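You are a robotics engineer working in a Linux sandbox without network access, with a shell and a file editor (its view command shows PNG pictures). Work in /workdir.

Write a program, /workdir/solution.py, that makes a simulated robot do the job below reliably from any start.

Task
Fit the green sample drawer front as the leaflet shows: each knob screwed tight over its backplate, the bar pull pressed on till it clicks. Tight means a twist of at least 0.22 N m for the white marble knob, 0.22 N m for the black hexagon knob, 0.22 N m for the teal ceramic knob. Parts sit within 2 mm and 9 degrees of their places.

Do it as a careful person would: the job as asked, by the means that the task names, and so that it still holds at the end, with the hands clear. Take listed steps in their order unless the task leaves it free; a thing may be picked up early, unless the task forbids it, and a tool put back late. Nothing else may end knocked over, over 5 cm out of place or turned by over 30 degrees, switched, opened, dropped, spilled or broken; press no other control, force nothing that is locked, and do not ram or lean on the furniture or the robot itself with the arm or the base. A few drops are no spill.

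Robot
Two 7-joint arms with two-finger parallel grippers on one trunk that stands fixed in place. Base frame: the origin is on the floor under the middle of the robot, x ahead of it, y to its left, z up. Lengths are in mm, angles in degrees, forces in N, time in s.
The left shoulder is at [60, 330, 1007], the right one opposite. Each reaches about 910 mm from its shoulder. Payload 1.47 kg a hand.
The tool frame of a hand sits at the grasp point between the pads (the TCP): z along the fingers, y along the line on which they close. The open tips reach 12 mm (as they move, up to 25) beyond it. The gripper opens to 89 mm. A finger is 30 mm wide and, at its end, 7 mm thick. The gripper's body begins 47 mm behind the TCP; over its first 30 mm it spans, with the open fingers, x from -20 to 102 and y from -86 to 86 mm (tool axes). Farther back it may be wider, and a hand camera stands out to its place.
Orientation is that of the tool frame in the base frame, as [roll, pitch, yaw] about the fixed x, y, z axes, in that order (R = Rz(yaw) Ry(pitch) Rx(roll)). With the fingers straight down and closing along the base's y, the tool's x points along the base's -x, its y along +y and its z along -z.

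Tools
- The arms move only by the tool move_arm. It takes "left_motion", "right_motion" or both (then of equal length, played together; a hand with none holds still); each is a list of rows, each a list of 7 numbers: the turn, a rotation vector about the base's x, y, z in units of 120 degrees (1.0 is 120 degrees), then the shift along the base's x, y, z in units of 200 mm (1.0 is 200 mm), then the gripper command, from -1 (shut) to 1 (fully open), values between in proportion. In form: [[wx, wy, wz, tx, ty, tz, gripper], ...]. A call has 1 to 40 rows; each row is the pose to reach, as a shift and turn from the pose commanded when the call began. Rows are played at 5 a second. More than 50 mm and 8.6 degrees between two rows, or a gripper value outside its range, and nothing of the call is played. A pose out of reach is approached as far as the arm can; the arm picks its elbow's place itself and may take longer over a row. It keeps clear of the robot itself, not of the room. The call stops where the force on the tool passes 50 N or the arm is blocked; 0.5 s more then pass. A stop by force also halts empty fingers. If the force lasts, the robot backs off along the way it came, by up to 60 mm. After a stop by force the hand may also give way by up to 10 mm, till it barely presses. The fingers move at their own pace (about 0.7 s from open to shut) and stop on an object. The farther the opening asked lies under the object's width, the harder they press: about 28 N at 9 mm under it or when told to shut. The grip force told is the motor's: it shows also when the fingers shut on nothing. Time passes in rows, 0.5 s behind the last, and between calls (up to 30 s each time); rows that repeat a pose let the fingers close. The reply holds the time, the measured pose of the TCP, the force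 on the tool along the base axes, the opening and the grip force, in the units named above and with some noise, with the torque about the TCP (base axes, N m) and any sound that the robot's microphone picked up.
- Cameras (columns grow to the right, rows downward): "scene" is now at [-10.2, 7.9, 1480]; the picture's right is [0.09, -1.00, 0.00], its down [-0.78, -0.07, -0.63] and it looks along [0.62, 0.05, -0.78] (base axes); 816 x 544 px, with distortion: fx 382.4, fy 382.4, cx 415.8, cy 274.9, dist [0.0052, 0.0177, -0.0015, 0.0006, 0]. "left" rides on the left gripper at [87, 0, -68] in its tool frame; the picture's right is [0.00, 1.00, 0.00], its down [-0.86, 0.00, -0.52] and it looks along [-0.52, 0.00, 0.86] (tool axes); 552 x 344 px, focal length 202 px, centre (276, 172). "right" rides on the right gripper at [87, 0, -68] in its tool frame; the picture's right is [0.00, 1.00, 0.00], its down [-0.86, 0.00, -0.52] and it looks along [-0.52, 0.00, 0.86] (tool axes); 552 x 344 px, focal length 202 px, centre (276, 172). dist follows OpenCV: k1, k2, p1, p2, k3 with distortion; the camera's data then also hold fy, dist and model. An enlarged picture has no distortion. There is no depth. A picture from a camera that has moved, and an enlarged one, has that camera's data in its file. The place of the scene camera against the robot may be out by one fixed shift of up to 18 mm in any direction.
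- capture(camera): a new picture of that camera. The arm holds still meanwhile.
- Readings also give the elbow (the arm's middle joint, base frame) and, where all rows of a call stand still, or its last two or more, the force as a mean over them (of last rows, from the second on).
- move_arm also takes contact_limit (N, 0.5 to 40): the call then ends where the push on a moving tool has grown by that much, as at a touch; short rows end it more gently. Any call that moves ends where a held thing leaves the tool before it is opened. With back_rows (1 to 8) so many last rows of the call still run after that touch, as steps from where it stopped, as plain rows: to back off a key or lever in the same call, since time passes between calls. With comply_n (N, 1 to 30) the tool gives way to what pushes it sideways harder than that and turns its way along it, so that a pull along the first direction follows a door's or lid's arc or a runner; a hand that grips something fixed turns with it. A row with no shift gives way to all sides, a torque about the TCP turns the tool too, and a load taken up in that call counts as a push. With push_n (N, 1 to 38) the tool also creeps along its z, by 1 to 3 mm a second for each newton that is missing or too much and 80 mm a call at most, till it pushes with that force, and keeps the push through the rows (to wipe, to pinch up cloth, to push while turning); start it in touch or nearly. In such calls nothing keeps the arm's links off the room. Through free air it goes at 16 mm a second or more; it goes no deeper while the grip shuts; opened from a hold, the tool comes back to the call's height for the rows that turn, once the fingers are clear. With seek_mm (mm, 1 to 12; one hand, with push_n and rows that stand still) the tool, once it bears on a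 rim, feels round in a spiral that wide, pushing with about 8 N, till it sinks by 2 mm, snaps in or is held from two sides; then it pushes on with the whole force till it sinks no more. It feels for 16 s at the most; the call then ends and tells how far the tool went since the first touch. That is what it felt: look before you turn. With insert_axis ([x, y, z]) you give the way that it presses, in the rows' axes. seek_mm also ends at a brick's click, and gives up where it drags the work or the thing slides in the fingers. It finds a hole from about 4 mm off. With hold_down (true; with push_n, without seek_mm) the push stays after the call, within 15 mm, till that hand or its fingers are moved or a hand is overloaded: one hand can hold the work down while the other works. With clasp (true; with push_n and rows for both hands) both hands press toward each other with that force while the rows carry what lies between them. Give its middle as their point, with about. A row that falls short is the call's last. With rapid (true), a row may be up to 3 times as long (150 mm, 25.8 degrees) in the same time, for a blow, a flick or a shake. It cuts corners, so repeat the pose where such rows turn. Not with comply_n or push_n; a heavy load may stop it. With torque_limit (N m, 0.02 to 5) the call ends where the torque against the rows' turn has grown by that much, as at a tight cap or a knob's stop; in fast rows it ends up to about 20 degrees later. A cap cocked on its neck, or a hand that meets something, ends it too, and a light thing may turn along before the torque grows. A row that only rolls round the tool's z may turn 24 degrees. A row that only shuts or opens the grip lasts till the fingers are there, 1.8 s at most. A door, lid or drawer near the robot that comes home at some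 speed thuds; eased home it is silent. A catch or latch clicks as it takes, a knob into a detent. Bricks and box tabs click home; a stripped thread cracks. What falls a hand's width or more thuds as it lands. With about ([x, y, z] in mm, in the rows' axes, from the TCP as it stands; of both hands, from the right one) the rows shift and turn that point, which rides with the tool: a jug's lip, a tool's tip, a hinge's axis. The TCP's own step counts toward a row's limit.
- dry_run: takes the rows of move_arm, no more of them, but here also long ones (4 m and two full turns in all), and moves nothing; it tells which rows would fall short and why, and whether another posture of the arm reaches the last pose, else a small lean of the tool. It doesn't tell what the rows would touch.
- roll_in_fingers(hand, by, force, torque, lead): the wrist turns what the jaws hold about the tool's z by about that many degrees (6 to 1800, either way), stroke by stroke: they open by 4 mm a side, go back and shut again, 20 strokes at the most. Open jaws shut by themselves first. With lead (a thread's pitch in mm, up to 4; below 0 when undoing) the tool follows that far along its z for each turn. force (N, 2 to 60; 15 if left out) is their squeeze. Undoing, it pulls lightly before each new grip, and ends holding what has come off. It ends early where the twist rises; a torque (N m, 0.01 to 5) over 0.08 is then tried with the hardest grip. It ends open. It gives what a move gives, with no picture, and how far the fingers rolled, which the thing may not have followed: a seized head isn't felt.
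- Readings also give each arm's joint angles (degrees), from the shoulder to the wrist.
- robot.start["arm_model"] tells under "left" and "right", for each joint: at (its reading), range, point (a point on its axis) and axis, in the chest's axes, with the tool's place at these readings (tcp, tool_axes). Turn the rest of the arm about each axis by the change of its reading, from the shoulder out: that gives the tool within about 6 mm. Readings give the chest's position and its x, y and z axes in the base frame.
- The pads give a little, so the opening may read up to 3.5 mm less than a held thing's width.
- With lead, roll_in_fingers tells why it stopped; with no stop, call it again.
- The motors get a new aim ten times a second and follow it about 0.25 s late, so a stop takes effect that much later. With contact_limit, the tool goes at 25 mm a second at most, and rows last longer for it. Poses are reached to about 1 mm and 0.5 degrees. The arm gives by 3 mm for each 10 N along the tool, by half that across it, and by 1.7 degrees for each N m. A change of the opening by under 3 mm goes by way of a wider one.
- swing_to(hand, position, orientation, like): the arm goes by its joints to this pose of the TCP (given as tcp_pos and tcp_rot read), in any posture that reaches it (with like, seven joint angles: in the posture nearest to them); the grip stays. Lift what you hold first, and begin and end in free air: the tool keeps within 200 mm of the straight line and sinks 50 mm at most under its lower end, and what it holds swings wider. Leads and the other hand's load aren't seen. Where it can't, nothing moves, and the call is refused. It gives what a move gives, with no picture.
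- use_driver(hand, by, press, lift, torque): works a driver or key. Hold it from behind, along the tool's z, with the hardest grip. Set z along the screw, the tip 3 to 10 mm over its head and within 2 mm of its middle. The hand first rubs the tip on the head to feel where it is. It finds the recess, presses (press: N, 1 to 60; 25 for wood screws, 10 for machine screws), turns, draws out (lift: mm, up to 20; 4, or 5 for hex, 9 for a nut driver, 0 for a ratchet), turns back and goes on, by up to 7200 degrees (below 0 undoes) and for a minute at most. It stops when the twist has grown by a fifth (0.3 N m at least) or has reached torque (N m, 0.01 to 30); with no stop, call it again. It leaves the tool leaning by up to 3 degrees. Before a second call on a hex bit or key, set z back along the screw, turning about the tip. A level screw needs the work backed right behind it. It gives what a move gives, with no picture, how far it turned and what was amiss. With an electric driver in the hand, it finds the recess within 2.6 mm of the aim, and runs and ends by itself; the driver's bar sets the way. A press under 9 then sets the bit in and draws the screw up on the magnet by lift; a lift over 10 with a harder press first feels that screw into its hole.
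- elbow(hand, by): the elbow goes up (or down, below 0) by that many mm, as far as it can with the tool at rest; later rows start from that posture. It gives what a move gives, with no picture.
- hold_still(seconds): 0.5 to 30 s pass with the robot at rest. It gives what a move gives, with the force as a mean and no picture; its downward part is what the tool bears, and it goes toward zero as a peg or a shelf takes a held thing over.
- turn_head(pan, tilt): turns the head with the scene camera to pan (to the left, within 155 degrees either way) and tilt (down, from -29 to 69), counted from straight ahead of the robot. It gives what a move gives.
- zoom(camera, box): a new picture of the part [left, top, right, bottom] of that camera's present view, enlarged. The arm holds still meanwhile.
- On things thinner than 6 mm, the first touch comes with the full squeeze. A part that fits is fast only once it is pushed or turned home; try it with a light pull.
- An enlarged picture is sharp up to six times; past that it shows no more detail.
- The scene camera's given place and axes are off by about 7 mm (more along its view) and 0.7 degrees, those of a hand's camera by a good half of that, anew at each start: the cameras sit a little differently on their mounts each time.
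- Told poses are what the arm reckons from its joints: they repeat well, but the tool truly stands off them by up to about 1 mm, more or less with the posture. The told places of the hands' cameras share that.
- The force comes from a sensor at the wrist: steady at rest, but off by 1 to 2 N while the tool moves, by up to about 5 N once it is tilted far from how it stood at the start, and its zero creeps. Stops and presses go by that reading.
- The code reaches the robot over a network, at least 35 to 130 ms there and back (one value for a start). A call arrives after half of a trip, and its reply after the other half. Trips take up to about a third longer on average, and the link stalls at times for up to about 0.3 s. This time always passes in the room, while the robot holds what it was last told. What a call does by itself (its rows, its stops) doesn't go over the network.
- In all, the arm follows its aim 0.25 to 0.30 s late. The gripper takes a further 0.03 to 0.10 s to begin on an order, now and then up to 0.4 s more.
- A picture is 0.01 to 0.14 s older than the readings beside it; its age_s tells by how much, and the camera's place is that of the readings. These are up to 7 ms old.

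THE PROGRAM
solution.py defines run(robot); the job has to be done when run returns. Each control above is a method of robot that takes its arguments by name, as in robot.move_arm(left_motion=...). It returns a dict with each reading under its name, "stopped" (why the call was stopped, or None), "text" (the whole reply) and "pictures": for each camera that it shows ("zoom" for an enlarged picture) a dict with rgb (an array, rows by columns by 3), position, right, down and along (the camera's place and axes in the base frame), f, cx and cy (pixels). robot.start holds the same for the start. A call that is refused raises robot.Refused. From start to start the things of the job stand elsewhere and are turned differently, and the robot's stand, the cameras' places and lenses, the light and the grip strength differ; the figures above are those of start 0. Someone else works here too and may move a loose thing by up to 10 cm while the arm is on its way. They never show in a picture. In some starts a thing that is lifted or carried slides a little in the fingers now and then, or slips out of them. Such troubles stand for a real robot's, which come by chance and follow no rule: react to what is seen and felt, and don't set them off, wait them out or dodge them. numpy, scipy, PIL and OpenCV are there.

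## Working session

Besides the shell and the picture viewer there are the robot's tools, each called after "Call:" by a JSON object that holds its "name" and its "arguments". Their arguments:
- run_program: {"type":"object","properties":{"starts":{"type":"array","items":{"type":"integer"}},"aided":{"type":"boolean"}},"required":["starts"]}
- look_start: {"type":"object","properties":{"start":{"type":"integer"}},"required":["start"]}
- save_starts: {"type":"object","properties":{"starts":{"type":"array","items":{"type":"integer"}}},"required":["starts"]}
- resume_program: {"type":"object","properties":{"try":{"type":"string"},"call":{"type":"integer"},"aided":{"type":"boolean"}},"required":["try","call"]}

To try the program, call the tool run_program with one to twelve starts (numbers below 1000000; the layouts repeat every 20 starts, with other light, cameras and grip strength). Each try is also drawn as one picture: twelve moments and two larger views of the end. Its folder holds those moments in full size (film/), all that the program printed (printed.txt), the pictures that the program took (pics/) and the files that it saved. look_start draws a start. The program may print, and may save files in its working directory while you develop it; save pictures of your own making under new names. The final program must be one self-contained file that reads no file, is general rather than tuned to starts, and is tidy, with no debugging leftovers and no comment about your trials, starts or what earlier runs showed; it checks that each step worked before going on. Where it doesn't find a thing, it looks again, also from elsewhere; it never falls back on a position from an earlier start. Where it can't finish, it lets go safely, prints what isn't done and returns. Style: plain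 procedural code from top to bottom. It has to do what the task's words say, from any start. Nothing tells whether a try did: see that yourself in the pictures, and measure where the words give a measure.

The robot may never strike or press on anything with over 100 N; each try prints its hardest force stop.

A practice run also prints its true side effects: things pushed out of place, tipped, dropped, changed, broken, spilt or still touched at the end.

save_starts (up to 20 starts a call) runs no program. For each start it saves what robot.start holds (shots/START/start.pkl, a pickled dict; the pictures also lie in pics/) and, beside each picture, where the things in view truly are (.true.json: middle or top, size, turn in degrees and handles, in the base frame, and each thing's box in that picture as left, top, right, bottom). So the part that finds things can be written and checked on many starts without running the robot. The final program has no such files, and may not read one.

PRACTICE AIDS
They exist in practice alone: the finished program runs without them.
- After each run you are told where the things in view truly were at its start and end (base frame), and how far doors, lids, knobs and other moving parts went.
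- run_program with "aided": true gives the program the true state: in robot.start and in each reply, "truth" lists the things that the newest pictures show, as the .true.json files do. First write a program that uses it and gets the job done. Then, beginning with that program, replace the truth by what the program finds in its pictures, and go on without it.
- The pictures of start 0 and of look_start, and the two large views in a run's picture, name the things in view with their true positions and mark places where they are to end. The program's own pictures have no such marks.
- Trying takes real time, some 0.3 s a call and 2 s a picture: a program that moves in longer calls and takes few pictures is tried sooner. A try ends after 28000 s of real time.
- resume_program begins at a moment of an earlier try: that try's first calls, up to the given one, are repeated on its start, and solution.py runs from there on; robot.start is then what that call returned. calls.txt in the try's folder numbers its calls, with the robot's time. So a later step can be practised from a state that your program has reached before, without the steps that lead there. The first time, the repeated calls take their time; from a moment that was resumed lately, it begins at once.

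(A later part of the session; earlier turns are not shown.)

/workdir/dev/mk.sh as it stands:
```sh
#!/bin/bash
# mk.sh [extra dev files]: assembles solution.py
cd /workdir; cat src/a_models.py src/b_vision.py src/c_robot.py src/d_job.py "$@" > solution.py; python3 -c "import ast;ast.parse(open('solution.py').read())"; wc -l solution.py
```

```bash
cd /workdir; for s in 44 45 46 47 48 49 50 51 52 53 54 55; do echo "== $s"; grep -E "False|FAILED|NONE|None|REFUSED|drag|sweep|hand_over|set_down|swing_home|NOFIT|thud|crack|Stopped" runs/025_start$s/printed.txt | grep -v "push_n" | grep -v "roll " | cut -c1-170; done
```

```text
== 44
[ 119  0.0] look_in_hand None 0.98 [  0.3  -0.  -23. ] err [-1.3 -0.  -0.6] tilt 0.7/1 yaw -0.9
[ 151  0.0] look_in_hand None 0.94 [  0.7   0.  -19.5] err [-0.1 -0.6 -0.3] tilt 0.4/0 yaw 0.1
[ 183  0.0] look_in_hand None 0.98 [  0.5  -0.  -22.6] err [-0.9  0.3 -0.4] tilt 0.5/0 yaw 0.3
[ 190  0.0] look_in_hand None 0.98 [  0.7  -0.  -22.9] err [-1.   0.4 -0.7] tilt 0.2/0 yaw -0.2
   ! move_arm stopped in row 4 (right hand): the held thing left the tool; the commanded pose is now the measured one None {}
[ 225  0.0] travel FAILED right at [ 704.5 -213.8  823.3] for [569.9  99.2 812.6] open 0.0
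[ 228  0.0] set_down right
[ 228  0.0] put_down False [ 704.7 -213.8  786.7]
[ 264  0.1] look_in_hand None 0.69 [ 12.7  -0.1 -33.5] err [-1.   0.4 -1. ] tilt 1.6/1 yaw 0.0
[ 302  0.1] in_seat round  None 0.49 off [-0.5 -0.1 -0.7] tilt 0.0 yaw 0.2; err [-0.6 -0.6 -0.8] tilt 0.0/0 yaw -0.7
[ 302  0.0] look_in_hand None 0.77 [  0.1   0.1 -38. ] err [-0.2  0.4 -0.3] tilt 0.4/0 yaw 0.0
[ 507  0.0] look_in_hand None 0.78 [ -0.1  -0.1 -39.9] err [-0.6 -1.  -1.2] tilt 0.8/1 yaw -0.1
[ 534  0.0] look_in_hand None 0.88 [  0.    0.  -37.3] err [-0.2  0.3 -0.6] tilt 0.2/0 yaw 0.2
[ 730  0.0] look_in_hand None 0.83 [  0.5  -0.  -36.6] err [-0.9 -0.3 -0.8] tilt 0.8/0 yaw 0.0
[ 938  0.0] look_in_hand None 0.86 [  0.6   0.1 -46.4] err [-0.  -0.  -0.4] tilt 0.7/1 yaw 0.3
[ 965  0.0] swing_home left
== 45
[ 118  0.0] look_in_hand None 0.97 [  0.7   0.  -22.6] err [-0.8 -0.9 -0.8] tilt 0.8/1 yaw 1.2
[ 148  0.0] look_in_hand None 0.95 [ 12.   0. -24.] err [-1.3 -0.7 -0.3] tilt 0.4/1 yaw 0.2
[ 180  0.0] look_in_hand None 0.98 [ -0.6  -0.  -22.8] err [-1.2 -1.4 -1.2] tilt 0.5/0 yaw 0.1
[ 222  0.0] look_in_hand None 0.97 [ -0.1   0.  -37.4] err [-0.9  1.  -1.3] tilt 0.5/0 yaw 0.0
[ 253  0.0] look_in_hand None 0.81 [ -0.5  -0.1 -38.4] err [-0.7 -0.2 -0.5] tilt 0.5/1 yaw 0.0
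[ 457  0.0] look_in_hand None 0.90 [ -0.2  -0.1 -38. ] err [-0.9  0.2 -1.2] tilt 0.5/1 yaw -0.3
[ 653  0.0] look_in_hand None 0.86 [ -0.5  -0.  -36.8] err [-1.   1.1 -0.9] tilt 0.3/0 yaw 0.0
[ 861  0.0] look_in_hand None 0.85 [  1.2   0.6 -44.3] err [-0.2 -1.1  0.7] tilt 2.1/1 yaw -0.1
[ 887  0.0] swing_home left
== 46
[ 118  0.0] look_in_hand None 0.98 [  0.7   0.  -21.9] err [-1.4  0.7  0.3] tilt 1.0/1 yaw -0.1
[ 125  0.0] look_in_hand None 0.98 [  0.9   0.  -22.4] err [-0.2  0.9 -0.3] tilt 0.1/0 yaw -0.0
[ 155  0.0] look_in_hand None 0.88 [  0.9  -0.  -16.9] err [ 0.2  1.  -0.2] tilt 0.9/1 yaw 0.1
[ 183  0.0] look_in_hand None 0.98 [ -0.8   0.  -22.7] err [-1.5  0.5 -0.7] tilt 0.1/0 yaw -0.5
[ 213  0.0] look_in_hand None 0.97 [  0.9  -0.  -23.8] err [ 0.1  0.7 -1. ] tilt 0.3/0 yaw 0.2
[ 244  0.0] look_in_hand None 0.96 [  0.2  -0.  -36.9] err [-0.4  0.5 -0.2] tilt 0.7/1 yaw 0.0
[ 275  0.0] look_in_hand None 0.79 [ -0.5  -0.2 -37. ] err [-1.1  0.5  0.2] tilt 1.1/1 yaw 0.0
[ 478  0.0] look_in_hand None 0.89 [ -0.2  -0.1 -37.2] err [-1.1 -0.  -0.1] tilt 0.5/0 yaw -0.2
[ 673  0.0] look_in_hand None 0.88 [  0.3   0.1 -36.7] err [ 0.1  0.3 -0.3] tilt 0.2/0 yaw 0.0
[ 857  0.0] look_in_hand None 0.82 [  1.3  -0.2 -44.8] err [0.  2.2 0.3] tilt 0.9/1 yaw -0.5
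[ 881  0.0] swing_home right
== 47
[ 118  0.0] look_in_hand None 0.98 [ -0.2  -0.  -22.3] err [-0.8  1.  -0.8] tilt 0.9/1 yaw -0.2
[ 148  0.0] look_in_hand None 0.96 [ -0.7   0.  -24.6] err [-0.2 -0.7 -0.7] tilt 0.6/1 yaw 0.3
[ 178  0.0] look_in_hand None 0.98 [ -0.3   0.  -23.7] err [-1.  -0.5 -0.7] tilt 1.1/1 yaw -0.3
[ 218  0.0] look_in_hand None 0.83 [ -3.  -0. -37.] err [ 0.3 -0.3 -0.4] tilt 0.5/0 yaw 0.0
[ 245  0.1] in_seat round  None 0.48 off [-0.1 -0.2 -0.4] tilt 0.2 yaw -0.1; err [-0.   0.9 -0.9] tilt 0.2/0 yaw -0.1
[ 245  0.0] look_in_hand None 0.75 [ -0.7  -0.1 -38.7] err [ 0.  -0.1 -0.7] tilt 0.4/1 yaw 0.0
[ 431  0.2] look_at black  None 0.00 [ 564.2 -269.7  739.7] err [89.3  8.3 -0.3] tilt 0.3/0 yaw 7.9
[ 457  0.0] look_in_hand None 0.87 [ -0.4  -0.  -40.3] err [-0.6 -0.5 -0.5] tilt 0.6/0 yaw -0.2
[ 652  0.0] look_in_hand None 0.82 [ -3.2  -0.  -34.5] err [-0.1 -0.1  0. ] tilt 1.6/1 yaw 0.0
[ 673  0.1] look_in_hand None 0.59 [ -0.4  -0.5 -38.5] err [-0.3 -0.1  0.1] tilt 2.0/3 yaw 0.0
[ 861  0.0] travel FAILED right at [ 518.8 -206.1  827.9] for [566.7  51.2 832.3] open 0.0
[ 861  0.0] insert False foot 18.7 open 0.0
[ 864  0.0] set_down right
[ 864  0.0] put_down False [ 518.  -206.6  782.3]
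[ 892  0.0] look_in_hand None 0.88 [ -1.8 -48.1 -19.7] err [-0.   0.9 -0.3] tilt 34.9/34 yaw -0.8
[ 923  0.0] look_in_hand None 0.90 [ -2.2  -0.1 -48.3] err [-1.5  0.5 -2.3] tilt 0.8/1 yaw 0.1
[ 930  0.5] hand_over True
[ 970  0.0] look_in_hand None 0.89 [  1.9   0.2 -45.7] err [-0.1  0.2 -0.7] tilt 1.0/1 yaw 0.2
== 48
[ 123  0.0] look_in_hand None 0.97 [ -0.6  -0.  -23.9] err [-0.4  0.2 -0.9] tilt 0.2/0 yaw -0.1
[ 130  0.0] look_in_hand None 0.97 [ -0.7  -0.  -23.8] err [-0.5  1.1 -0.8] tilt 0.3/0 yaw -0.8
[ 179  0.0] look_in_hand None 0.96 [ -0.6  -0.  -24.5] err [-1.3  0.6 -0.7] tilt 0.4/0 yaw 0.1
[ 210  0.0] look_in_hand None 0.98 [  0.3   0.  -22.4] err [-1.5  0.4 -0.7] tilt 1.0/1 yaw 0.1
[ 251  0.0] look_in_hand None 0.76 [ -3.4   0.1 -37. ] err [-0.6  0.4  0.1] tilt 0.6/1 yaw 0.0
[ 281  0.0] look_in_hand None 0.79 [ -1.1  -0.  -37.6] err [-0.4  0.4 -0.7] tilt 0.7/0 yaw 0.0
[ 487  0.0] look_in_hand None 0.81 [ -0.4  -0.1 -37.5] err [ 0.1  0.8 -0.5] tilt 0.6/1 yaw -0.1
[ 517  0.0] look_in_hand None 0.92 [ -0.4  -0.1 -38. ] err [-0.3  0.1 -1. ] tilt 0.8/0 yaw 0.0
[ 712  0.0] look_in_hand None 0.87 [  0.7  -0.3 -35.7] err [ 0.2  0.9 -0. ] tilt 1.9/2 yaw 0.0
[ 922  0.0] look_in_hand None 0.87 [ -0.3   0.2 -45.4] err [ 0.4 -0.5 -0.5] tilt 1.3/1 yaw -0.1
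== 49
[ 119  0.0] look_in_hand None 0.97 [  0.2   0.  -22.6] err [-0.2 -0.7 -0.3] tilt 0.5/0 yaw -1.3
[ 151  0.0] look_in_hand None 0.96 [ -7.    0.  -25.7] err [-0.4 -0.6  0.1] tilt 1.1/1 yaw -0.5
[ 159  0.0] look_in_hand None 0.96 [ -6.8   0.  -25.1] err [-0.1 -0.7 -0.3] tilt 0.2/0 yaw 0.0
[ 190  0.0] look_in_hand None 0.97 [ -1.2   0.  -25. ] err [-0.  -1.1  0.3] tilt 2.2/2 yaw 0.3
[ 232  0.0] look_in_hand None 0.96 [ -2.7   0.  -37.2] err [-0.4  0.6 -0.3] tilt 0.4/0 yaw 0.0
[ 262  0.0] look_in_hand None 0.86 [  0.4  -0.  -36.6] err [ 0.1 -0.9  0.3] tilt 0.6/1 yaw 0.0
[ 470  0.1] look_in_hand None 0.73 [ -1.4  -0.1 -37. ] err [ 0.7 -0.2 -0.5] tilt 0.2/1 yaw 0.5
[ 500  0.0] look_in_hand None 0.81 [ -0.2  -0.  -37.1] err [ 0.1 -1.   0.1] tilt 0.4/0 yaw 0.1
[ 506  0.0] look_in_hand None 0.80 [ -0.2  -0.1 -36.3] err [-0.2 -1.3  0.3] tilt 0.2/0 yaw 0.0
[ 714  0.0] look_in_hand None 0.95 [ -6.6  -0.2 -34.8] err [-0.2  0.2 -0.4] tilt 2.8/1 yaw 0.0
[ 736  0.0] look_in_hand None 0.85 [ -0.3  -0.1 -37.3] err [ 0.8  0.4 -0.1] tilt 0.5/0 yaw 0.0
[ 742  0.0] look_in_hand None 0.83 [ -0.6  -0.1 -37. ] err [0.2 0.6 0.1] tilt 0.2/0 yaw 0.0
[ 941  0.1] look_in_hand None 0.79 [  1.3  -0.1 -49.9] err [-0.3  1.1 -0.1] tilt 0.5/0 yaw 0.2
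== 50
[ 125  0.0] look_in_hand None 0.98 [  0.2  -0.  -22.7] err [ 0.2 -1.2 -0.3] tilt 0.3/0 yaw -0.2
[ 132  0.0] look_in_hand None 0.97 [ -0.2  -0.  -22.7] err [-0.  -0.7 -0.3] tilt 0.3/0 yaw -0.7
[ 166  0.0] look_in_hand None 0.96 [  0.   -0.  -24.1] err [ 0.  -0.7 -0.6] tilt 0.2/0 yaw -0.4
[ 173  0.0] look_in_hand None 0.96 [ -0.5  -0.  -24. ] err [ 0.2 -1.2 -0.3] tilt 0.4/1 yaw 0.1
[ 207  0.0] look_in_hand None 0.98 [ -0.1   0.  -23.8] err [ 0.  -1.7 -0.9] tilt 0.3/0 yaw -0.2
[ 254  0.0] look_in_hand None 0.87 [ -6.3   0.2 -37.3] err [-0.1  0.1 -0.3] tilt 0.4/0 yaw 0.0
[ 286  0.0] look_in_hand None 0.82 [ -0.5   0.1 -38.6] err [ 0.8 -1.4 -0.2] tilt 0.5/0 yaw 0.0
[ 482  0.0] swing_home left
   ! move_arm stopped in row 14 (right hand): the held thing left the tool; the commanded pose is now the measured one None {}
[ 502  0.0] travel FAILED right at [573.6 -42.9 819.8] for [570.6  99.5 813.3] open 0.0
[ 506  0.0] set_down right
[ 506  0.1] put_down False [573.4 -42.9 782.2]
[ 545  0.1] look_in_hand None 0.63 [ -3.3  -0.1 -16.3] err [-1.3  0.8 -1. ] tilt 92.8/95 yaw -30.0
[ 584  0.1] look_in_hand None 0.74 [ -0.1  -0.1 -44.2] err [ 0.5 -1.1  0.3] tilt 2.5/2 yaw -0.4
[ 591  0.6] hand_over True
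[ 607  0.0] look_in_hand None 0.89 [ -0.8   0.1 -37.6] err [ 0.3 -1.1 -0.1] tilt 0.7/1 yaw 0.3
[ 806  0.0] look_in_hand None 0.85 [  0.    0.  -37.7] err [ 0.9  0.6 -0.1] tilt 0.5/1 yaw 0.0
[1005  0.0] look_in_hand None 0.79 [ -1.2   0.3 -46.3] err [-0.1 -0.8 -1.7] tilt 1.5/1 yaw 0.1
== 51
[ 125  0.0] look_in_hand None 0.96 [-11.3   0.  -22.6] err [ 0.3  1.3 -1.6] tilt 0.3/0 yaw 0.4
[ 158  0.0] look_in_hand None 0.96 [  0.1   0.  -25.4] err [ 0.2  1.5 -1.5] tilt 1.0/1 yaw 0.1
[ 188  0.0] look_in_hand None 0.97 [ -1.6   0.  -24. ] err [-0.1  1.3 -1.5] tilt 1.4/1 yaw 0.5
[ 222  0.0] look_in_hand None 0.97 [  0.6   0.  -23.3] err [ 0.3  0.4 -0.6] tilt 0.2/0 yaw -0.4
[ 256  0.0] look_in_hand None 0.86 [ -5.2   0.1 -36.3] err [0.7 0.4 0. ] tilt 0.6/0 yaw 0.0
[ 284  0.1] look_in_hand None 0.75 [ -1.   -0.2 -38.5] err [ 0.   1.4 -1.2] tilt 1.3/1 yaw 0.0
[ 471  0.0] swing_home left
[ 476  0.9] look_at black  None 0.00 [ 628.5 -293.4  740.2] err [ 8.5 76.6  0.2] tilt 0.1/0 yaw 2.0
[ 505  0.0] look_in_hand None 0.88 [  0.1   0.1 -37. ] err [ 0.1 -0.2  0.1] tilt 0.7/0 yaw 0.2
[ 703  0.0] look_in_hand None 0.77 [  0.4   0.  -35.8] err [1.4 0.3 0.4] tilt 0.4/0 yaw 0.0
[ 899  0.0] look_in_hand None 0.79 [ -0.1   0.2 -45.3] err [-0.6  0.8  0.3] tilt 0.8/0 yaw 0.3
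== 52
[ 125  0.0] look_in_hand None 0.97 [ -0.   -0.  -22.5] err [-0.2 -0.  -0.6] tilt 0.4/0 yaw -1.1
[ 155  0.0] look_in_hand None 0.94 [  0.    0.  -24.5] err [-0.7  0.4  0.2] tilt 0.4/0 yaw -0.0
[ 185  0.0] look_in_hand None 0.97 [ -0.3   0.  -22.1] err [-1.5  0.7 -0.5] tilt 1.0/1 yaw -0.1
[ 225  0.0] look_in_hand None 0.88 [ -5.7  -0.2 -37.4] err [ 1.   0.  -0.1] tilt 1.3/0 yaw 0.0
[ 253  0.0] look_in_hand None 0.82 [ -0.7   0.  -38.1] err [-1.1  0.8  0. ] tilt 0.7/0 yaw 0.0
[ 456  0.0] look_in_hand None 0.77 [  0.9   0.  -37.9] err [ 1.1 -0.7  0. ] tilt 0.4/1 yaw 0.4
[ 484  0.0] look_in_hand None 0.87 [  0.1  -0.  -38.1] err [-1.2  0.5 -0.1] tilt 1.2/1 yaw 0.6
[ 490  0.0] look_in_hand None 0.87 [  0.3  -0.  -38.1] err [-1.3 -0.1 -0.7] tilt 0.2/0 yaw 0.1
[ 667  0.0] swing_home left
[ 686  0.0] look_in_hand None 0.84 [ -0.5  -0.1 -37.1] err [1.1 0.2 0.8] tilt 0.7/0 yaw 0.0
[ 891  0.0] look_in_hand None 0.82 [  0.2   0.4 -45.2] err [-0.1  0.8  0.7] tilt 1.7/1 yaw 0.2
[ 908  0.3] in_seat bar pu False 0.88 off [-0.4 -0.8  3.8] tilt 0.3 yaw 0.0; err [-1.1  0.7  3.3] tilt 0.3/0 yaw -0.0
[ 917  0.0] swing_home left
== 53
[ 130  0.0] look_in_hand None 0.98 [ -0.2   0.  -22.8] err [ 0.5 -0.6 -0.1] tilt 0.3/0 yaw -0.1
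[ 138  0.0] look_in_hand None 0.98 [  0.3   0.  -22.6] err [ 0.2 -0.5  0.3] tilt 0.1/0 yaw -0.1
[ 169  0.0] look_in_hand None 0.96 [ -0.1  -0.  -24.6] err [ 0.5 -0.8  0.3] tilt 0.6/1 yaw 0.1
[ 199  0.0] look_in_hand None 0.98 [  1.    0.  -23.4] err [-0.4 -0.1  0. ] tilt 0.7/1 yaw 0.1
[ 240  0.0] look_in_hand None 0.98 [ -0.3  -0.  -37.3] err [ 0.2  0.  -0.4] tilt 0.2/0 yaw 0.0
[ 268  0.1] in_seat round  None 0.48 off [ 0.2  0.9 -0.3] tilt 0.1 yaw 1.1; err [ 0.2 -0.1 -0.1] tilt 0.1/0 yaw 1.1
[ 268  0.0] look_in_hand None 0.87 [  0.6  -0.1 -38.2] err [ 1.  -0.9 -0. ] tilt 1.3/2 yaw 0.0
[ 480  0.0] look_in_hand None 0.86 [ -0.3  -0.  -39.7] err [ 0.8 -0.2 -0.3] tilt 0.7/0 yaw -0.5
[ 672  0.0] travel FAILED right at [ 519.1 -227.6  824.4] for [599.1 -64.7 823.7] open 0.0
[ 672  0.0] insert False foot 23.8 open 0.0
[ 676  0.0] set_down right
[ 676  0.0] put_down False [ 517.5 -226.7  787.2]
[ 711  0.1] look_in_hand None 0.67 [ -1.1  -0.  -15.5] err [ 0.5  0.5 -0. ] tilt 94.0/95 yaw 0.0
[ 752  0.0] look_in_hand None 0.95 [  1.8  -0.1 -41.6] err [-0.2 -1.   0.6] tilt 1.8/2 yaw 0.0
[ 758  0.6] hand_over True
[ 784  0.0] look_in_hand None 0.79 [  1.1  -0.6 -37.8] err [ 0.7  0.6 -0.4] tilt 3.0/4 yaw 0.0
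[ 791  0.1] look_in_hand None 0.69 [  0.1  -1.2 -37. ] err [ 0.3  0.1 -0. ] tilt 2.4/3 yaw 0.0
[ 989  0.0] look_in_hand None 0.78 [  0.2   0.2 -45.4] err [-0.2 -0.1 -0.5] tilt 0.8/0 yaw -0.1
== 54
[ 128  0.0] look_in_hand None 0.97 [  1.4   0.  -22.8] err [-0.5  0.1 -1.3] tilt 0.9/1 yaw -0.7
[ 159  0.0] look_in_hand None 0.95 [ -0.4   0.  -24.1] err [ 0.5  0.5 -0.9] tilt 1.2/1 yaw 0.3
[ 189  0.0] look_in_hand None 0.98 [  0.1   0.  -22.4] err [ 0.4  0.2 -1.6] tilt 0.7/1 yaw 0.1
[ 226  0.0] close_on False right w 34 open 51.5 miss [ 0.3  0.1 -0.4]
[ 227  0.0] take False
[ 251  0.0] travel FAILED right at [ 559.2 -260.8  818.7] for [570.1  50.3 812.8] open 0.0
[ 254  0.0] set_down right
[ 254  0.0] put_down False [ 559.3 -260.5  781.2]
[ 286  0.0] look_in_hand None 0.89 [-16.6   0.4 -29.9] err [ 0.9  0.2 -1. ] tilt 0.9/1 yaw 0.0
[ 300  0.0] swing_home right
[ 316  0.1] in_seat round  None 0.49 off [ 0.2  0.2 -0.1] tilt 0.0 yaw 0.2; err [ 0.2  0.6 -1.3] tilt 0.0/0 yaw -0.9
[ 316  0.0] look_in_hand None 0.75 [ -1.4  -0.1 -38.2] err [ 0.2 -0.6 -0.8] tilt 0.8/2 yaw 0.0
[ 520  0.0] look_in_hand None 0.81 [ -0.3   0.  -38.1] err [ 0.5  0.6 -1. ] tilt 0.3/0 yaw 0.2
[ 714  0.0] look_in_hand None 0.84 [  0.2   0.  -36.8] err [ 0.3  0.3 -0.3] tilt 0.3/0 yaw 0.0
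[ 911  0.0] look_in_hand None 0.76 [ -0.2   0.5 -45.5] err [-1.  -0.3 -0.4] tilt 1.8/1 yaw -0.4
== 55
[ 129  0.0] look_in_hand None 0.96 [  0.1  -0.  -22.8] err [ 0.1 -0.7 -0.5] tilt 0.7/1 yaw -0.9
[ 136  0.0] look_in_hand None 0.96 [  0.5  -0.  -22.7] err [-0.4 -0.6 -0.6] tilt 0.2/0 yaw -0.7
[ 166  0.0] look_in_hand None 0.95 [  0.  -0. -24.] err [-0.2 -0.8 -0.5] tilt 0.4/0 yaw -0.1
[ 173  0.0] look_in_hand None 0.94 [ -0.  -0. -24.] err [-1.2 -0.2 -0.1] tilt 0.4/1 yaw -0.1
[ 220  0.0] look_in_hand None 0.97 [ -0.8  -0.  -23.3] err [-0.8 -0.  -0.6] tilt 0.7/1 yaw -0.4
[ 263  0.0] look_in_hand None 0.98 [ -1.1   0.1 -37.6] err [-0.7 -0.6 -0.9] tilt 0.6/0 yaw 0.0
[ 290  0.0] look_in_hand None 0.76 [ -1.3   0.2 -38.4] err [-0.3  0.1 -0.3] tilt 1.0/1 yaw 0.0
[ 295  0.0] look_in_hand None 0.83 [ -1.4   0.3 -38.4] err [-0.5 -0.1 -0.2] tilt 0.5/0 yaw 0.0
[ 516  0.0] look_in_hand None 0.85 [ -0.1  -0.  -36.7] err [-1.1 -0.7 -1.4] tilt 0.7/0 yaw -0.2
[ 713  0.0] look_in_hand None 0.83 [ -0.8   0.  -36.6] err [-0.8  0.2 -1.1] tilt 0.6/0 yaw 0.0
[ 910  0.0] look_in_hand None 0.79 [ -0.1  -0.4 -45. ] err [-0.7 -1.3 -1.2] tilt 1.3/1 yaw 0.1
```

```bash
cd /workdir && python3 dev/ins.py '025_*' | tail -30; grep -h "roll " runs/025_*/printed.txt | grep -v " None \[" | cut -c1-150 | awk '{print $2}' | sort -n | tr '\n' ' '; grep -h -i "click" runs/025_*/printed.txt | wc -l
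```

```text
025_start44 [ 197  copper | aim err [ 0.  -0.6] z -0.4 yaw 0.3 789.5 789.5 F[-2.3  1.8  4. ] | aim err [ 0.2 -0.8] z -0.7 yaw -0.2 786.9 786.8 F[-2.9  2.1  4.4] => True foot 0.1 open 50.0
025_start46 [ 132  round  | aim err [0.9 0.3] z 0.3 yaw -0.1 789.8 789.5 F[-3.   1.1  4.6] | aim err [-0.3 -0.1] z -0.3 yaw -0.0 787.3 787.3 F[-1.5  0.5  3.7] => True foot 0.5 open 51.9
025_start48 [ 154  round  | aim err [-0.3 -1.1] z -0.9 yaw -0.1 790.0 790.3 F[0.2 3.  3.2] | aim err [-0.2 -2.3] z -0.8 yaw -0.8 791.5 791.5 F[0.  0.5 3. ] SEEK 786.6 F[-3.8 -4.4 12.2] => True foot -0.6 open 52.0
025_start49 [ 167  steppe | aim err [0.8 0.2] z 0.1 yaw -0.5 792.6 792.4 F[-2.4  0.2  4.8] | aim err [0.3 0.4] z -0.3 yaw 0.0 789.6 789.6 F[-0.7 -1.6  3.4] => True foot -0.0 open 40.0
025_start49 [ 511  black  | aim err [0.  1.4] z 0.1 yaw 0.1 816.8 816.7 F[-2.4  1.   4.8] | aim err [0.2 1.2] z 0.3 yaw 0.0 812.2 812.2 F[-2.4  0.8  3.6] => True foot 11.3 open 32.0
025_start49 [ 748  teal c | aim err [-1.7  0.6] z -0.1 yaw 0.0 817.3 817.3 F[-1.5 -1.1  4.4] | aim err [-1.3  0.2] z 0.1 yaw 0.0 812.5 812.5 F[-2.7 -3.9  4.7] => True foot 11.7 open 34.8
025_start50 [ 140  round  | aim err [ 0.5 -0.7] z -0.3 yaw -0.2 789.3 789.1 F[-3.   0.5  5.1] | aim err [ 0.3 -1.1] z -0.3 yaw -0.7 787.2 787.0 F[-1.7  0.5  4.1] => True foot 0.5 open 52.0
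025_start50 [ 181  steppe | aim err [ 0.7 -0.9] z -0.6 yaw -0.4 790.8 790.7 F[-2.3  0.4  3.8] | aim err [ 0.2 -0.7] z -0.3 yaw 0.1 788.7 788.7 F[-2.1  0.4  3.8] => True foot 0.7 open 40.0
025_start52 [ 496  black  | aim err [0.6 1.6] z -0.1 yaw 0.6 817.4 817.4 F[-1.9  0.   4. ] | aim err [0.9 1.9] z -0.7 yaw 0.1 813.0 813.0 F[-1.6 -2.5  3.5] => True foot 11.0 open 31.9
025_start53 [ 146  round  | aim err [ 0.1 -0.3] z -0.1 yaw -0.1 789.8 789.6 F[-2.9  0.6  3.7] | aim err [ 0.5 -0.5] z 0.3 yaw -0.1 789.8 787.3 F[-2.4  0.7  4.5] => True foot 0.2 open 51.8
025_start53 [ 797  teal c | aim err [ 0.  -0.7] z -0.4 yaw 0.0 817.6 817.5 F[-0.9 -0.9  3.9] | aim err [0.3 0.1] z -0.0 yaw 0.0 812.8 812.8 F[-3.  -0.9  5.1] => True foot 12.3 open 34.6
025_start55 [ 144  round  | aim err [-0.7 -1.6] z -0.5 yaw -0.9 790.5 790.5 F[-1.6  0.1  3.7] | aim err [-0.3 -2.1] z -0.6 yaw -0.7 787.2 787.1 F[0.6 2.5 3.8] => True foot 1.1 open 51.9
025_start55 [ 196  steppe | aim err [-0.5 -0.9] z -0.5 yaw -0.1 791.0 791.0 F[-2.3  2.9  4.2] | aim err [ 0.4 -1.3] z -0.1 yaw -0.1 790.6 790.5 F[-2.   1.5  3.8] SEEK 788.3 F[-9.   6.7 11.6] => True foot 0.6 open 40.2
025_start55 [ 318  white  | aim err [-0.5 -1.6] z -0.3 yaw 0.0 817.6 817.6 F[-2.   0.7  4. ] | aim err [-0.3 -1.4] z -0.2 yaw 0.0 817.3 816.9 F[-2.   1.   3.7] SEEK 811.3 F[-0.7  0.5  6.9] => True foot 9.5 open 33.5
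84 14
388.0 388.0 389.0 389.0 400.0 421.0 421.0 421.0 421.0 422.0 422.0 422.0 422.0 423.0 424.0 425.0 425.0 426.0 429.0 432.0 433.0 435.0 436.0 436.0 436.0 436.0 436.0 436.0 438.0 440.0 441.0 442.0 442.0 443.0 445.0 445.0 0
```

```bash
cd /workdir && tail -22 runs/025_start52/printed.txt | cut -c1-220; tail -45 runs/025_start52/detail.txt | cut -c1-260; tail -25 runs/025_start52/calls.txt | cut -c1-250; ls runs/025_start52
```

```text
[ 862  0.0] in_seat teal c True 0.71 off [0.1 0.4 1.3] tilt 0.4 yaw 0.0; err [0.7 1.2 1.4] tilt 0.4/0 yaw 0.0
Fitted: teal ceramic knob
[ 865  0.9] look_at bar pu right 0.89 [ 466.8 -178.2  739.7] err [-0.1 -0.1 -0.3] tilt 0.6/0 yaw 0.0
[ 870  0.2] make_plan left goal=seat lean 0 w 14 cost 1.3 place [515.3 151.4 810. ] yaw -90 tilt 0
[ 875  0.9] look_at bar pu left 0.89 [ 465.8 -177.1  739.3] err [-1.   0.9 -0.7] tilt 0.7/0 yaw -0.1
[ 875  0.2] make_plan left goal=seat lean 0 w 14 cost 1.3 place [515.3 151.4 810. ] yaw -90 tilt 0
[ 885  0.0] close_on True left w 14 open 13.9 miss [0.7 0.1 0.4]
   follow [ 0.9 -0.  -0.3] 0.07 err [-0.2  1.4] -0.02
[ 891  0.0] look_in_hand None 0.82 [  0.2   0.4 -45.2] err [-0.1  0.8  0.7] tilt 1.7/1 yaw 0.2
   ! move_arm stopped in row 11 (left hand): the force on the tool changed by as much as was asked; the commanded pose now lies on the row's lin snap {'contact_limit': 6}
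   ! move_arm  None {'push_n': 5}
[ 897  0.1] insert True foot 1.2 open 13.9
   ! move_arm  None {'push_n': 15}
[ 906  0.0] press_home True
   follow [ 0.2 -0.1 -0. ] -0.05 err [-1.   1.3] -0.07
[ 908  0.3] in_seat bar pu False 0.88 off [-0.4 -0.8  3.8] tilt 0.3 yaw 0.0; err [-1.1  0.7  3.3] tilt 0.3/0 yaw -0.0
   follow [-0.2  0.1 -0.3] 0.05 err [-1.3  1.4] -0.02
[ 911  0.3] in_seat bar pu True 0.85 off [-0.5 -0.1  0.7] tilt 0.6 yaw -0.1; err [-1.4  1.1 -0.1] tilt 0.6/0 yaw -0.1
Fitted: bar pull
[ 917  0.0] swing_home left
                                                                                                                                                                                                                            
END 7 916.9
[ 865  0.9] look_at bar pu right 0.89 [ 466.8 -178.2  739.7] err [-0.1 -0.1 -0.3] tilt 0.6/0 yaw 0.0
      . 867.0 move r E[ 105 -312 1301] J[ 10  -1  10 131   0  50  -9] {'right_motion': 3} pos [466.9, -177.8, 890.6] rot [-179.9, 0.3, 29.6] F [0.1, -0.6, -0.4] open 88.7  
      . 869.7 move r E[ -64 -324 1278] J[ -6 -35  -9 122  -5  92 -14] {'right_motion': 10} pos [338.8, -429.9, 1119.7] rot [179.8, -0.1, 0.3] F [0.2, -0.5, -0.5] open 88.7  
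      . 870.5 move r E[ -62 -324 1278] J[ -6 -34  -9 122  -5  92 -14] {'right_motion': 1} pos [340.8, -429.8, 1120.0] rot [179.9, -0.1, 0.3] F [0.5, -0.5, -0.3] open 88.7  
[ 870  0.2] make_plan left goal=seat lean 0 w 14 cost 1.3 place [515.3 151.4 810. ] yaw -90 tilt 0
      . 874.6 move l E[ 265  188 1170] J[ 27  48  37  74 -29  67  66] {'left_motion': 17} pos [466.6, -178.7, 850.8] rot [-180.0, 0.1, 0.2] F [-0.2, -0.5, 0.4] open 88.7  
      . 875.4 move l E[ 265  190 1171] J[ 27  48  37  75 -29  66  66] {'left_motion': 1} pos [467.2, -177.3, 850.5] rot [179.9, 0.0, -0.3] F [-0.6, -0.4, 0.2] open 88.7  
[ 875  0.9] look_at bar pu left 0.89 [ 465.8 -177.1  739.3] err [-1.   0.9 -0.7] tilt 0.7/0 yaw -0.1
[ 875  0.2] make_plan left goal=seat lean 0 w 14 cost 1.3 place [515.3 151.4 810. ] yaw -90 tilt 0
      . 878.0 move l E[ 265  190 1171] J[ 27  48  37  75 -29  66  66] {'left_motion': 3} pos [467.1, -177.4, 850.6] rot [179.9, 0.0, -0.3] F [-0.4, -0.3, 0.1] open 31.6  
      . 880.6 move l E[ 287  197 1146] J[ 22  55  45  75 -39  66  13] {'left_motion': 10} pos [466.5, -177.2, 813.5] rot [179.6, 0.2, -58.0] F [-0.3, -0.4, -0.1] open 31.6  
      . 881.4 move l E[ 289  196 1142] J[ 22  56  45  75 -39  65  13] {'left_motion': 1} pos [465.6, -177.5, 804.0] rot [179.1, 0.4, -57.9] F [-0.5, -0.2, 0.3] open 31.6  
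      . 883.0 move l E[ 291  194 1136] J[ 23  57  44  76 -40  63  13] {'left_motion': 5, 'contact_limit': 5} pos [467.2, -176.9, 785.9] rot [179.6, 0.2, -58.4] F [-0.2, -0.3, 0.4] open 31.6  
      . 884.6 move l E[ 291  194 1136] J[ 23  57  44  76 -40  63  13] {'left_motion': 3} pos [467.1, -177.0, 785.9] rot [179.6, 0.1, -58.4] F [-0.7, -0.3, 0.5] open 13.9  
[ 885  0.0] close_on True left w 14 open 13.9 miss [0.7 0.1 0.4]
      . 885.8 move l E[ 284  198 1153] J[ 22  53  45  75 -38  67  12] {'left_motion': 3} pos [466.3, -176.6, 827.7] rot [179.6, 0.2, -58.4] F [-0.3, -0.4, -1.6] open 13.9  
      . 890.4 move l E[ 222  399 1247] J[-39  31  65 121 -36  51 -43] {'left_motion': 19} pos [515.8, 150.8, 834.5] rot [-180.0, 0.0, -90.1] F [-0.7, -0.4, -1.0] open 13.9  
      . 891.1 move l E[ 220  400 1248] J[-39  31  65 121 -37  50 -44] {'left_motion': 1} pos [515.5, 151.1, 833.4] rot [-179.4, -0.4, -90.7] F [-0.3, -0.2, -1.2] open 13.9  
   follow [ 0.9 -0.  -0.3] 0.07 err [-0.2  1.4] -0.02
[ 891  0.0] look_in_hand None 0.82 [  0.2   0.4 -45.2] err [-0.1  0.8  0.7] tilt 1.7/1 yaw 0.2
      . 892.3 move l E[ 230  400 1241] J[-37  32  62 120 -37  52 -42] {'left_motion': 2} pos [515.6, 151.7, 822.7] rot [178.9, 0.3, -89.9] F [-0.4, 0.1, -1.3] open 13.9  
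      . 893.1 move l E[ 231  399 1240] J[-37  33  62 120 -37  52 -42] {'left_motion': 1} pos [517.3, 151.0, 823.1] rot [178.9, 0.3, -89.9] F [-0.5, -0.2, -1.3] open 13.9  
      . 895.8 move l E[ 237  399 1236] J[-35  34  60 120 -39  50 -42] {'left_motion': 11, 'contact_limit': 6} pos [516.7, 151.4, 809.9] rot [179.1, 0.3, -90.0] F [-0.3, -0.2, -2.4] open 13.9 stopped in row 11 (left hand): the force on the tool changed by as mu
   ! move_arm stopped in row 11 (left hand): the force on the tool changed by as much as was asked; the commanded pose now lies on the row's lin snap {'contact_limit': 6}
      . 897.4 move l E[ 237  399 1236] J[-35  34  60 120 -39  50 -42] {'left_motion': 5, 'push_n': 5} pos [516.7, 151.4, 809.9] rot [179.0, 0.3, -90.0] F [-2.1, 0.7, 2.6] open 13.9  
   ! move_arm  None {'push_n': 5}
[ 897  0.1] insert True foot 1.2 open 13.9
      . 899.6 move l E[ 237  399 1236] J[-35  34  60 120 -39  50 -42] {'left_motion': 8, 'push_n': 15} pos [516.8, 151.4, 809.9] rot [179.0, 0.3, -90.0] F [-6.6, 3.6, 14.4] open 13.9  
   ! move_arm  None {'push_n': 15}
      . 903.0 move l E[ 237  398 1237] J[-35  34  60 120 -39  50 -42] {'left_motion': 22, 'contact_limit': 5} pos [516.8, 151.4, 809.9] rot [179.0, 0.3, -90.0] F [-1.3, -0.1, -0.3] open 13.9 stopped in row 14 (left hand): the force on the tool changed by as mu
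      . 904.6 move l E[ 237  398 1237] J[-35  34  60 120 -39  50 -42] {'left_motion': 3} pos [516.8, 151.4, 809.9] rot [179.0, 0.3, -90.0] F [-0.2, -0.3, 0.1] open 31.6  
      . 906.0 move l E[ 209  394 1257] J[-40  28  67 118 -31  56 -46] {'left_motion': 4} pos [517.0, 151.2, 865.0] rot [179.1, 0.3, -89.9] F [-0.1, -0.1, 0.2] open 31.6  
[ 906  0.0] press_home True
      . 907.5 move l E[ 209  394 1257] J[-40  28  67 118 -31  56 -46] {'left_motion': 3} pos [517.2, 151.3, 865.0] rot [179.1, 0.3, -89.9] F [-0.3, -0.3, 0.0] open 88.7  
   follow [ 0.2 -0.1 -0. ] -0.05 err [-1.   1.3] -0.07
[ 908  0.3] in_seat bar pu False 0.88 off [-0.4 -0.8  3.8] tilt 0.3 yaw 0.0; err [-1.1  0.7  3.3] tilt 0.3/0 yaw -0.0
      . 909.8 move l E[ 182  374 1275] J[-41  20  65 121 -22  53 -18] {'left_motion': 6} pos [508.7, 163.8, 875.1] rot [179.2, 0.7, -55.0] F [-0.1, 0.0, 0.2] open 88.7  
      . 910.6 move l E[ 183  373 1275] J[-41  20  65 121 -23  54 -18] {'left_motion': 1} pos [508.5, 162.9, 874.9] rot [179.5, 1.1, -54.9] F [-0.2, 0.0, 0.2] open 88.7  
   follow [-0.2  0.1 -0.3] 0.05 err [-1.3  1.4] -0.02
[ 911  0.3] in_seat bar pu True 0.85 off [-0.5 -0.1  0.7] tilt 0.6 yaw -0.1; err [-1.4  1.1 -0.1] tilt 0.6/0 yaw -0.1
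      . 911.9 move l E[ 173  369 1280] J[-42  18  67 120 -20  56 -20] {'left_motion': 2} pos [508.1, 163.4, 890.7] rot [179.6, 1.0, -54.9] F [-0.6, -0.3, 0.3] open 88.7  
      . 914.5 move l E[   4  191 1264] J[-60 -39  25 122  16  95 -38] {'left_motion': 10} pos [339.8, 429.7, 1120.2] rot [179.8, -0.2, 0.0] F [-0.4, 0.0, 0.2] open 88.7  
      . 915.3 move l E[   5  191 1264] J[-60 -39  25 122  16  95 -38] {'left_motion': 1} pos [340.2, 429.5, 1119.9] rot [-180.0, 0.0, 0.0] F [-0.2, 0.0, 0.3] open 88.7  
      . 916.9 swin l E[ -53  291 1280] J[-19 -34   0 122   0  92 -19] {'like': [-20, -20, 0, 110, 0, 90, -20], 'position': [340.0, 430.0, 1120.0], 'orientation': [180.0, 0.0, 0.0]} pos [339.8, 429.9, 1119.5] rot [-180.0, 0.0, 0.1] F [-0.1, -0.3, -0.1] open 88.
[ 917  0.0] swing_home left
310 884.6 s move_arm
311 885.8 s move_arm
312 890.4 s move_arm
313 891.1 s move_arm
314 891.2 s capture
315 891.2 s zoom
316 892.3 s move_arm
317 893.1 s move_arm
318 895.8 s move_arm
319 897.4 s move_arm
320 899.6 s move_arm
321 903.0 s move_arm
322 904.6 s move_arm
323 906.0 s move_arm
324 907.5 s move_arm
325 907.6 s capture
326 907.7 s zoom
327 909.8 s move_arm
328 910.6 s move_arm
329 910.6 s capture
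330 910.7 s zoom
331 911.9 s move_arm
332 914.5 s move_arm
333 915.3 s move_arm
334 916.9 s swing_to
calls.txt
detail.txt
film
film.png
job_00091.9.pkl
job_00136.1.pkl
job_00166.5.pkl
job_00196.2.pkl
job_00230.5.pkl
job_00429.3.pkl
job_00461.4.pkl
job_00657.5.pkl
job_00861.8.pkl
pics
printed.txt
solution.py
```

```bash
cd /workdir && grep -c " snap " runs/025_*/printed.txt | tr '\n' ' '; echo; grep -c "rose to the torque" runs/025_*/printed.txt | tr '\n' ' '; echo; grep -h -i -o "crack\|thud" runs/025_*/printed.txt | sort | uniq -c; dev/mk.sh && python3 dev/lint.py; md5sum solution.py; grep -n "#" solution.py | grep -v "# ---" | cut -c1-160
```

```text
runs/025_start44/printed.txt:1 runs/025_start45/printed.txt:1 runs/025_start46/printed.txt:1 runs/025_start47/printed.txt:1 runs/025_start48/printed.txt:1 runs/025_start49/printed.txt:1 runs/025_start50/printed.txt:1 runs/025_start51/printed.txt:1 runs/025_start52/printed.txt:1 runs/025_start53/printed.txt:1 runs/025_start54/printed.txt:1 runs/025_start55/printed.txt:1 
runs/025_start44/printed.txt:3 runs/025_start45/printed.txt:3 runs/025_start46/printed.txt:3 runs/025_start47/printed.txt:3 runs/025_start48/printed.txt:3 runs/025_start49/printed.txt:3 runs/025_start50/printed.txt:3 runs/025_start51/printed.txt:3 runs/025_start52/printed.txt:3 runs/025_start53/printed.txt:3 runs/025_start54/printed.txt:3 runs/025_start55/printed.txt:3 
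1596 solution.py
unused top: ['run']
dups set()
346a3448f2024c497193efc287effc11  solution.py
81:FRONT = np.array([85.0, 180.0])         # half sizes of the drawer front
82:BORDER = np.array([77.6, 172.6])        # half sizes of the gold line on it
83:FRONT_HEIGHT = 24.0                     # of its face over the table
89:THREAD_EXTRA_TURN = 26.0                # a knob is tight this far past whole turns
90:TIGHTENING_TORQUE = 0.32                # N m; the job asks for 0.22 at least
91:RACK = np.array([50.0, 100.0])          # half sizes of the rack on which the backplates lie
93:LEAFLET_PICTURES = np.array([(23.0, -101.0, 45.3), (25.0, 101.0, 49.3)])    # the dark ones, from its foot
95:# The top faces of the drawer front with its studs, pins and jig, and those of the rack.
151:# In the order of the leaflet's steps.
174:# Share of red, share of blue, their spread, the range of brightness, where the table's is 1, and
175:# how far a paler highlight counts.
185:FAINT, CLEAR = 0.28, 0.5                # scores of a match that is worth a closer look, and of a sure one
573:# A hand's pose is kept here with its z toward the wrist and its x toward the camera, so that an
574:# unturned pose has the fingers straight down.
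578:WRIST, REACH = 245.0, 722.5             # the wrist behind the grasp point, and its reach from the shoulder
581:MEETING_X = 490.0                       # where the hands pass a part
582:WORK_AREA = np.array([190.0, 400.0])    # half sizes round the drawer front; no part is dragged out of it
584:STRIPS = (0, 380, -380)                 # of the table, from the middle of the drawer front
585:MOST_TRIES = 30                         # for each part
```

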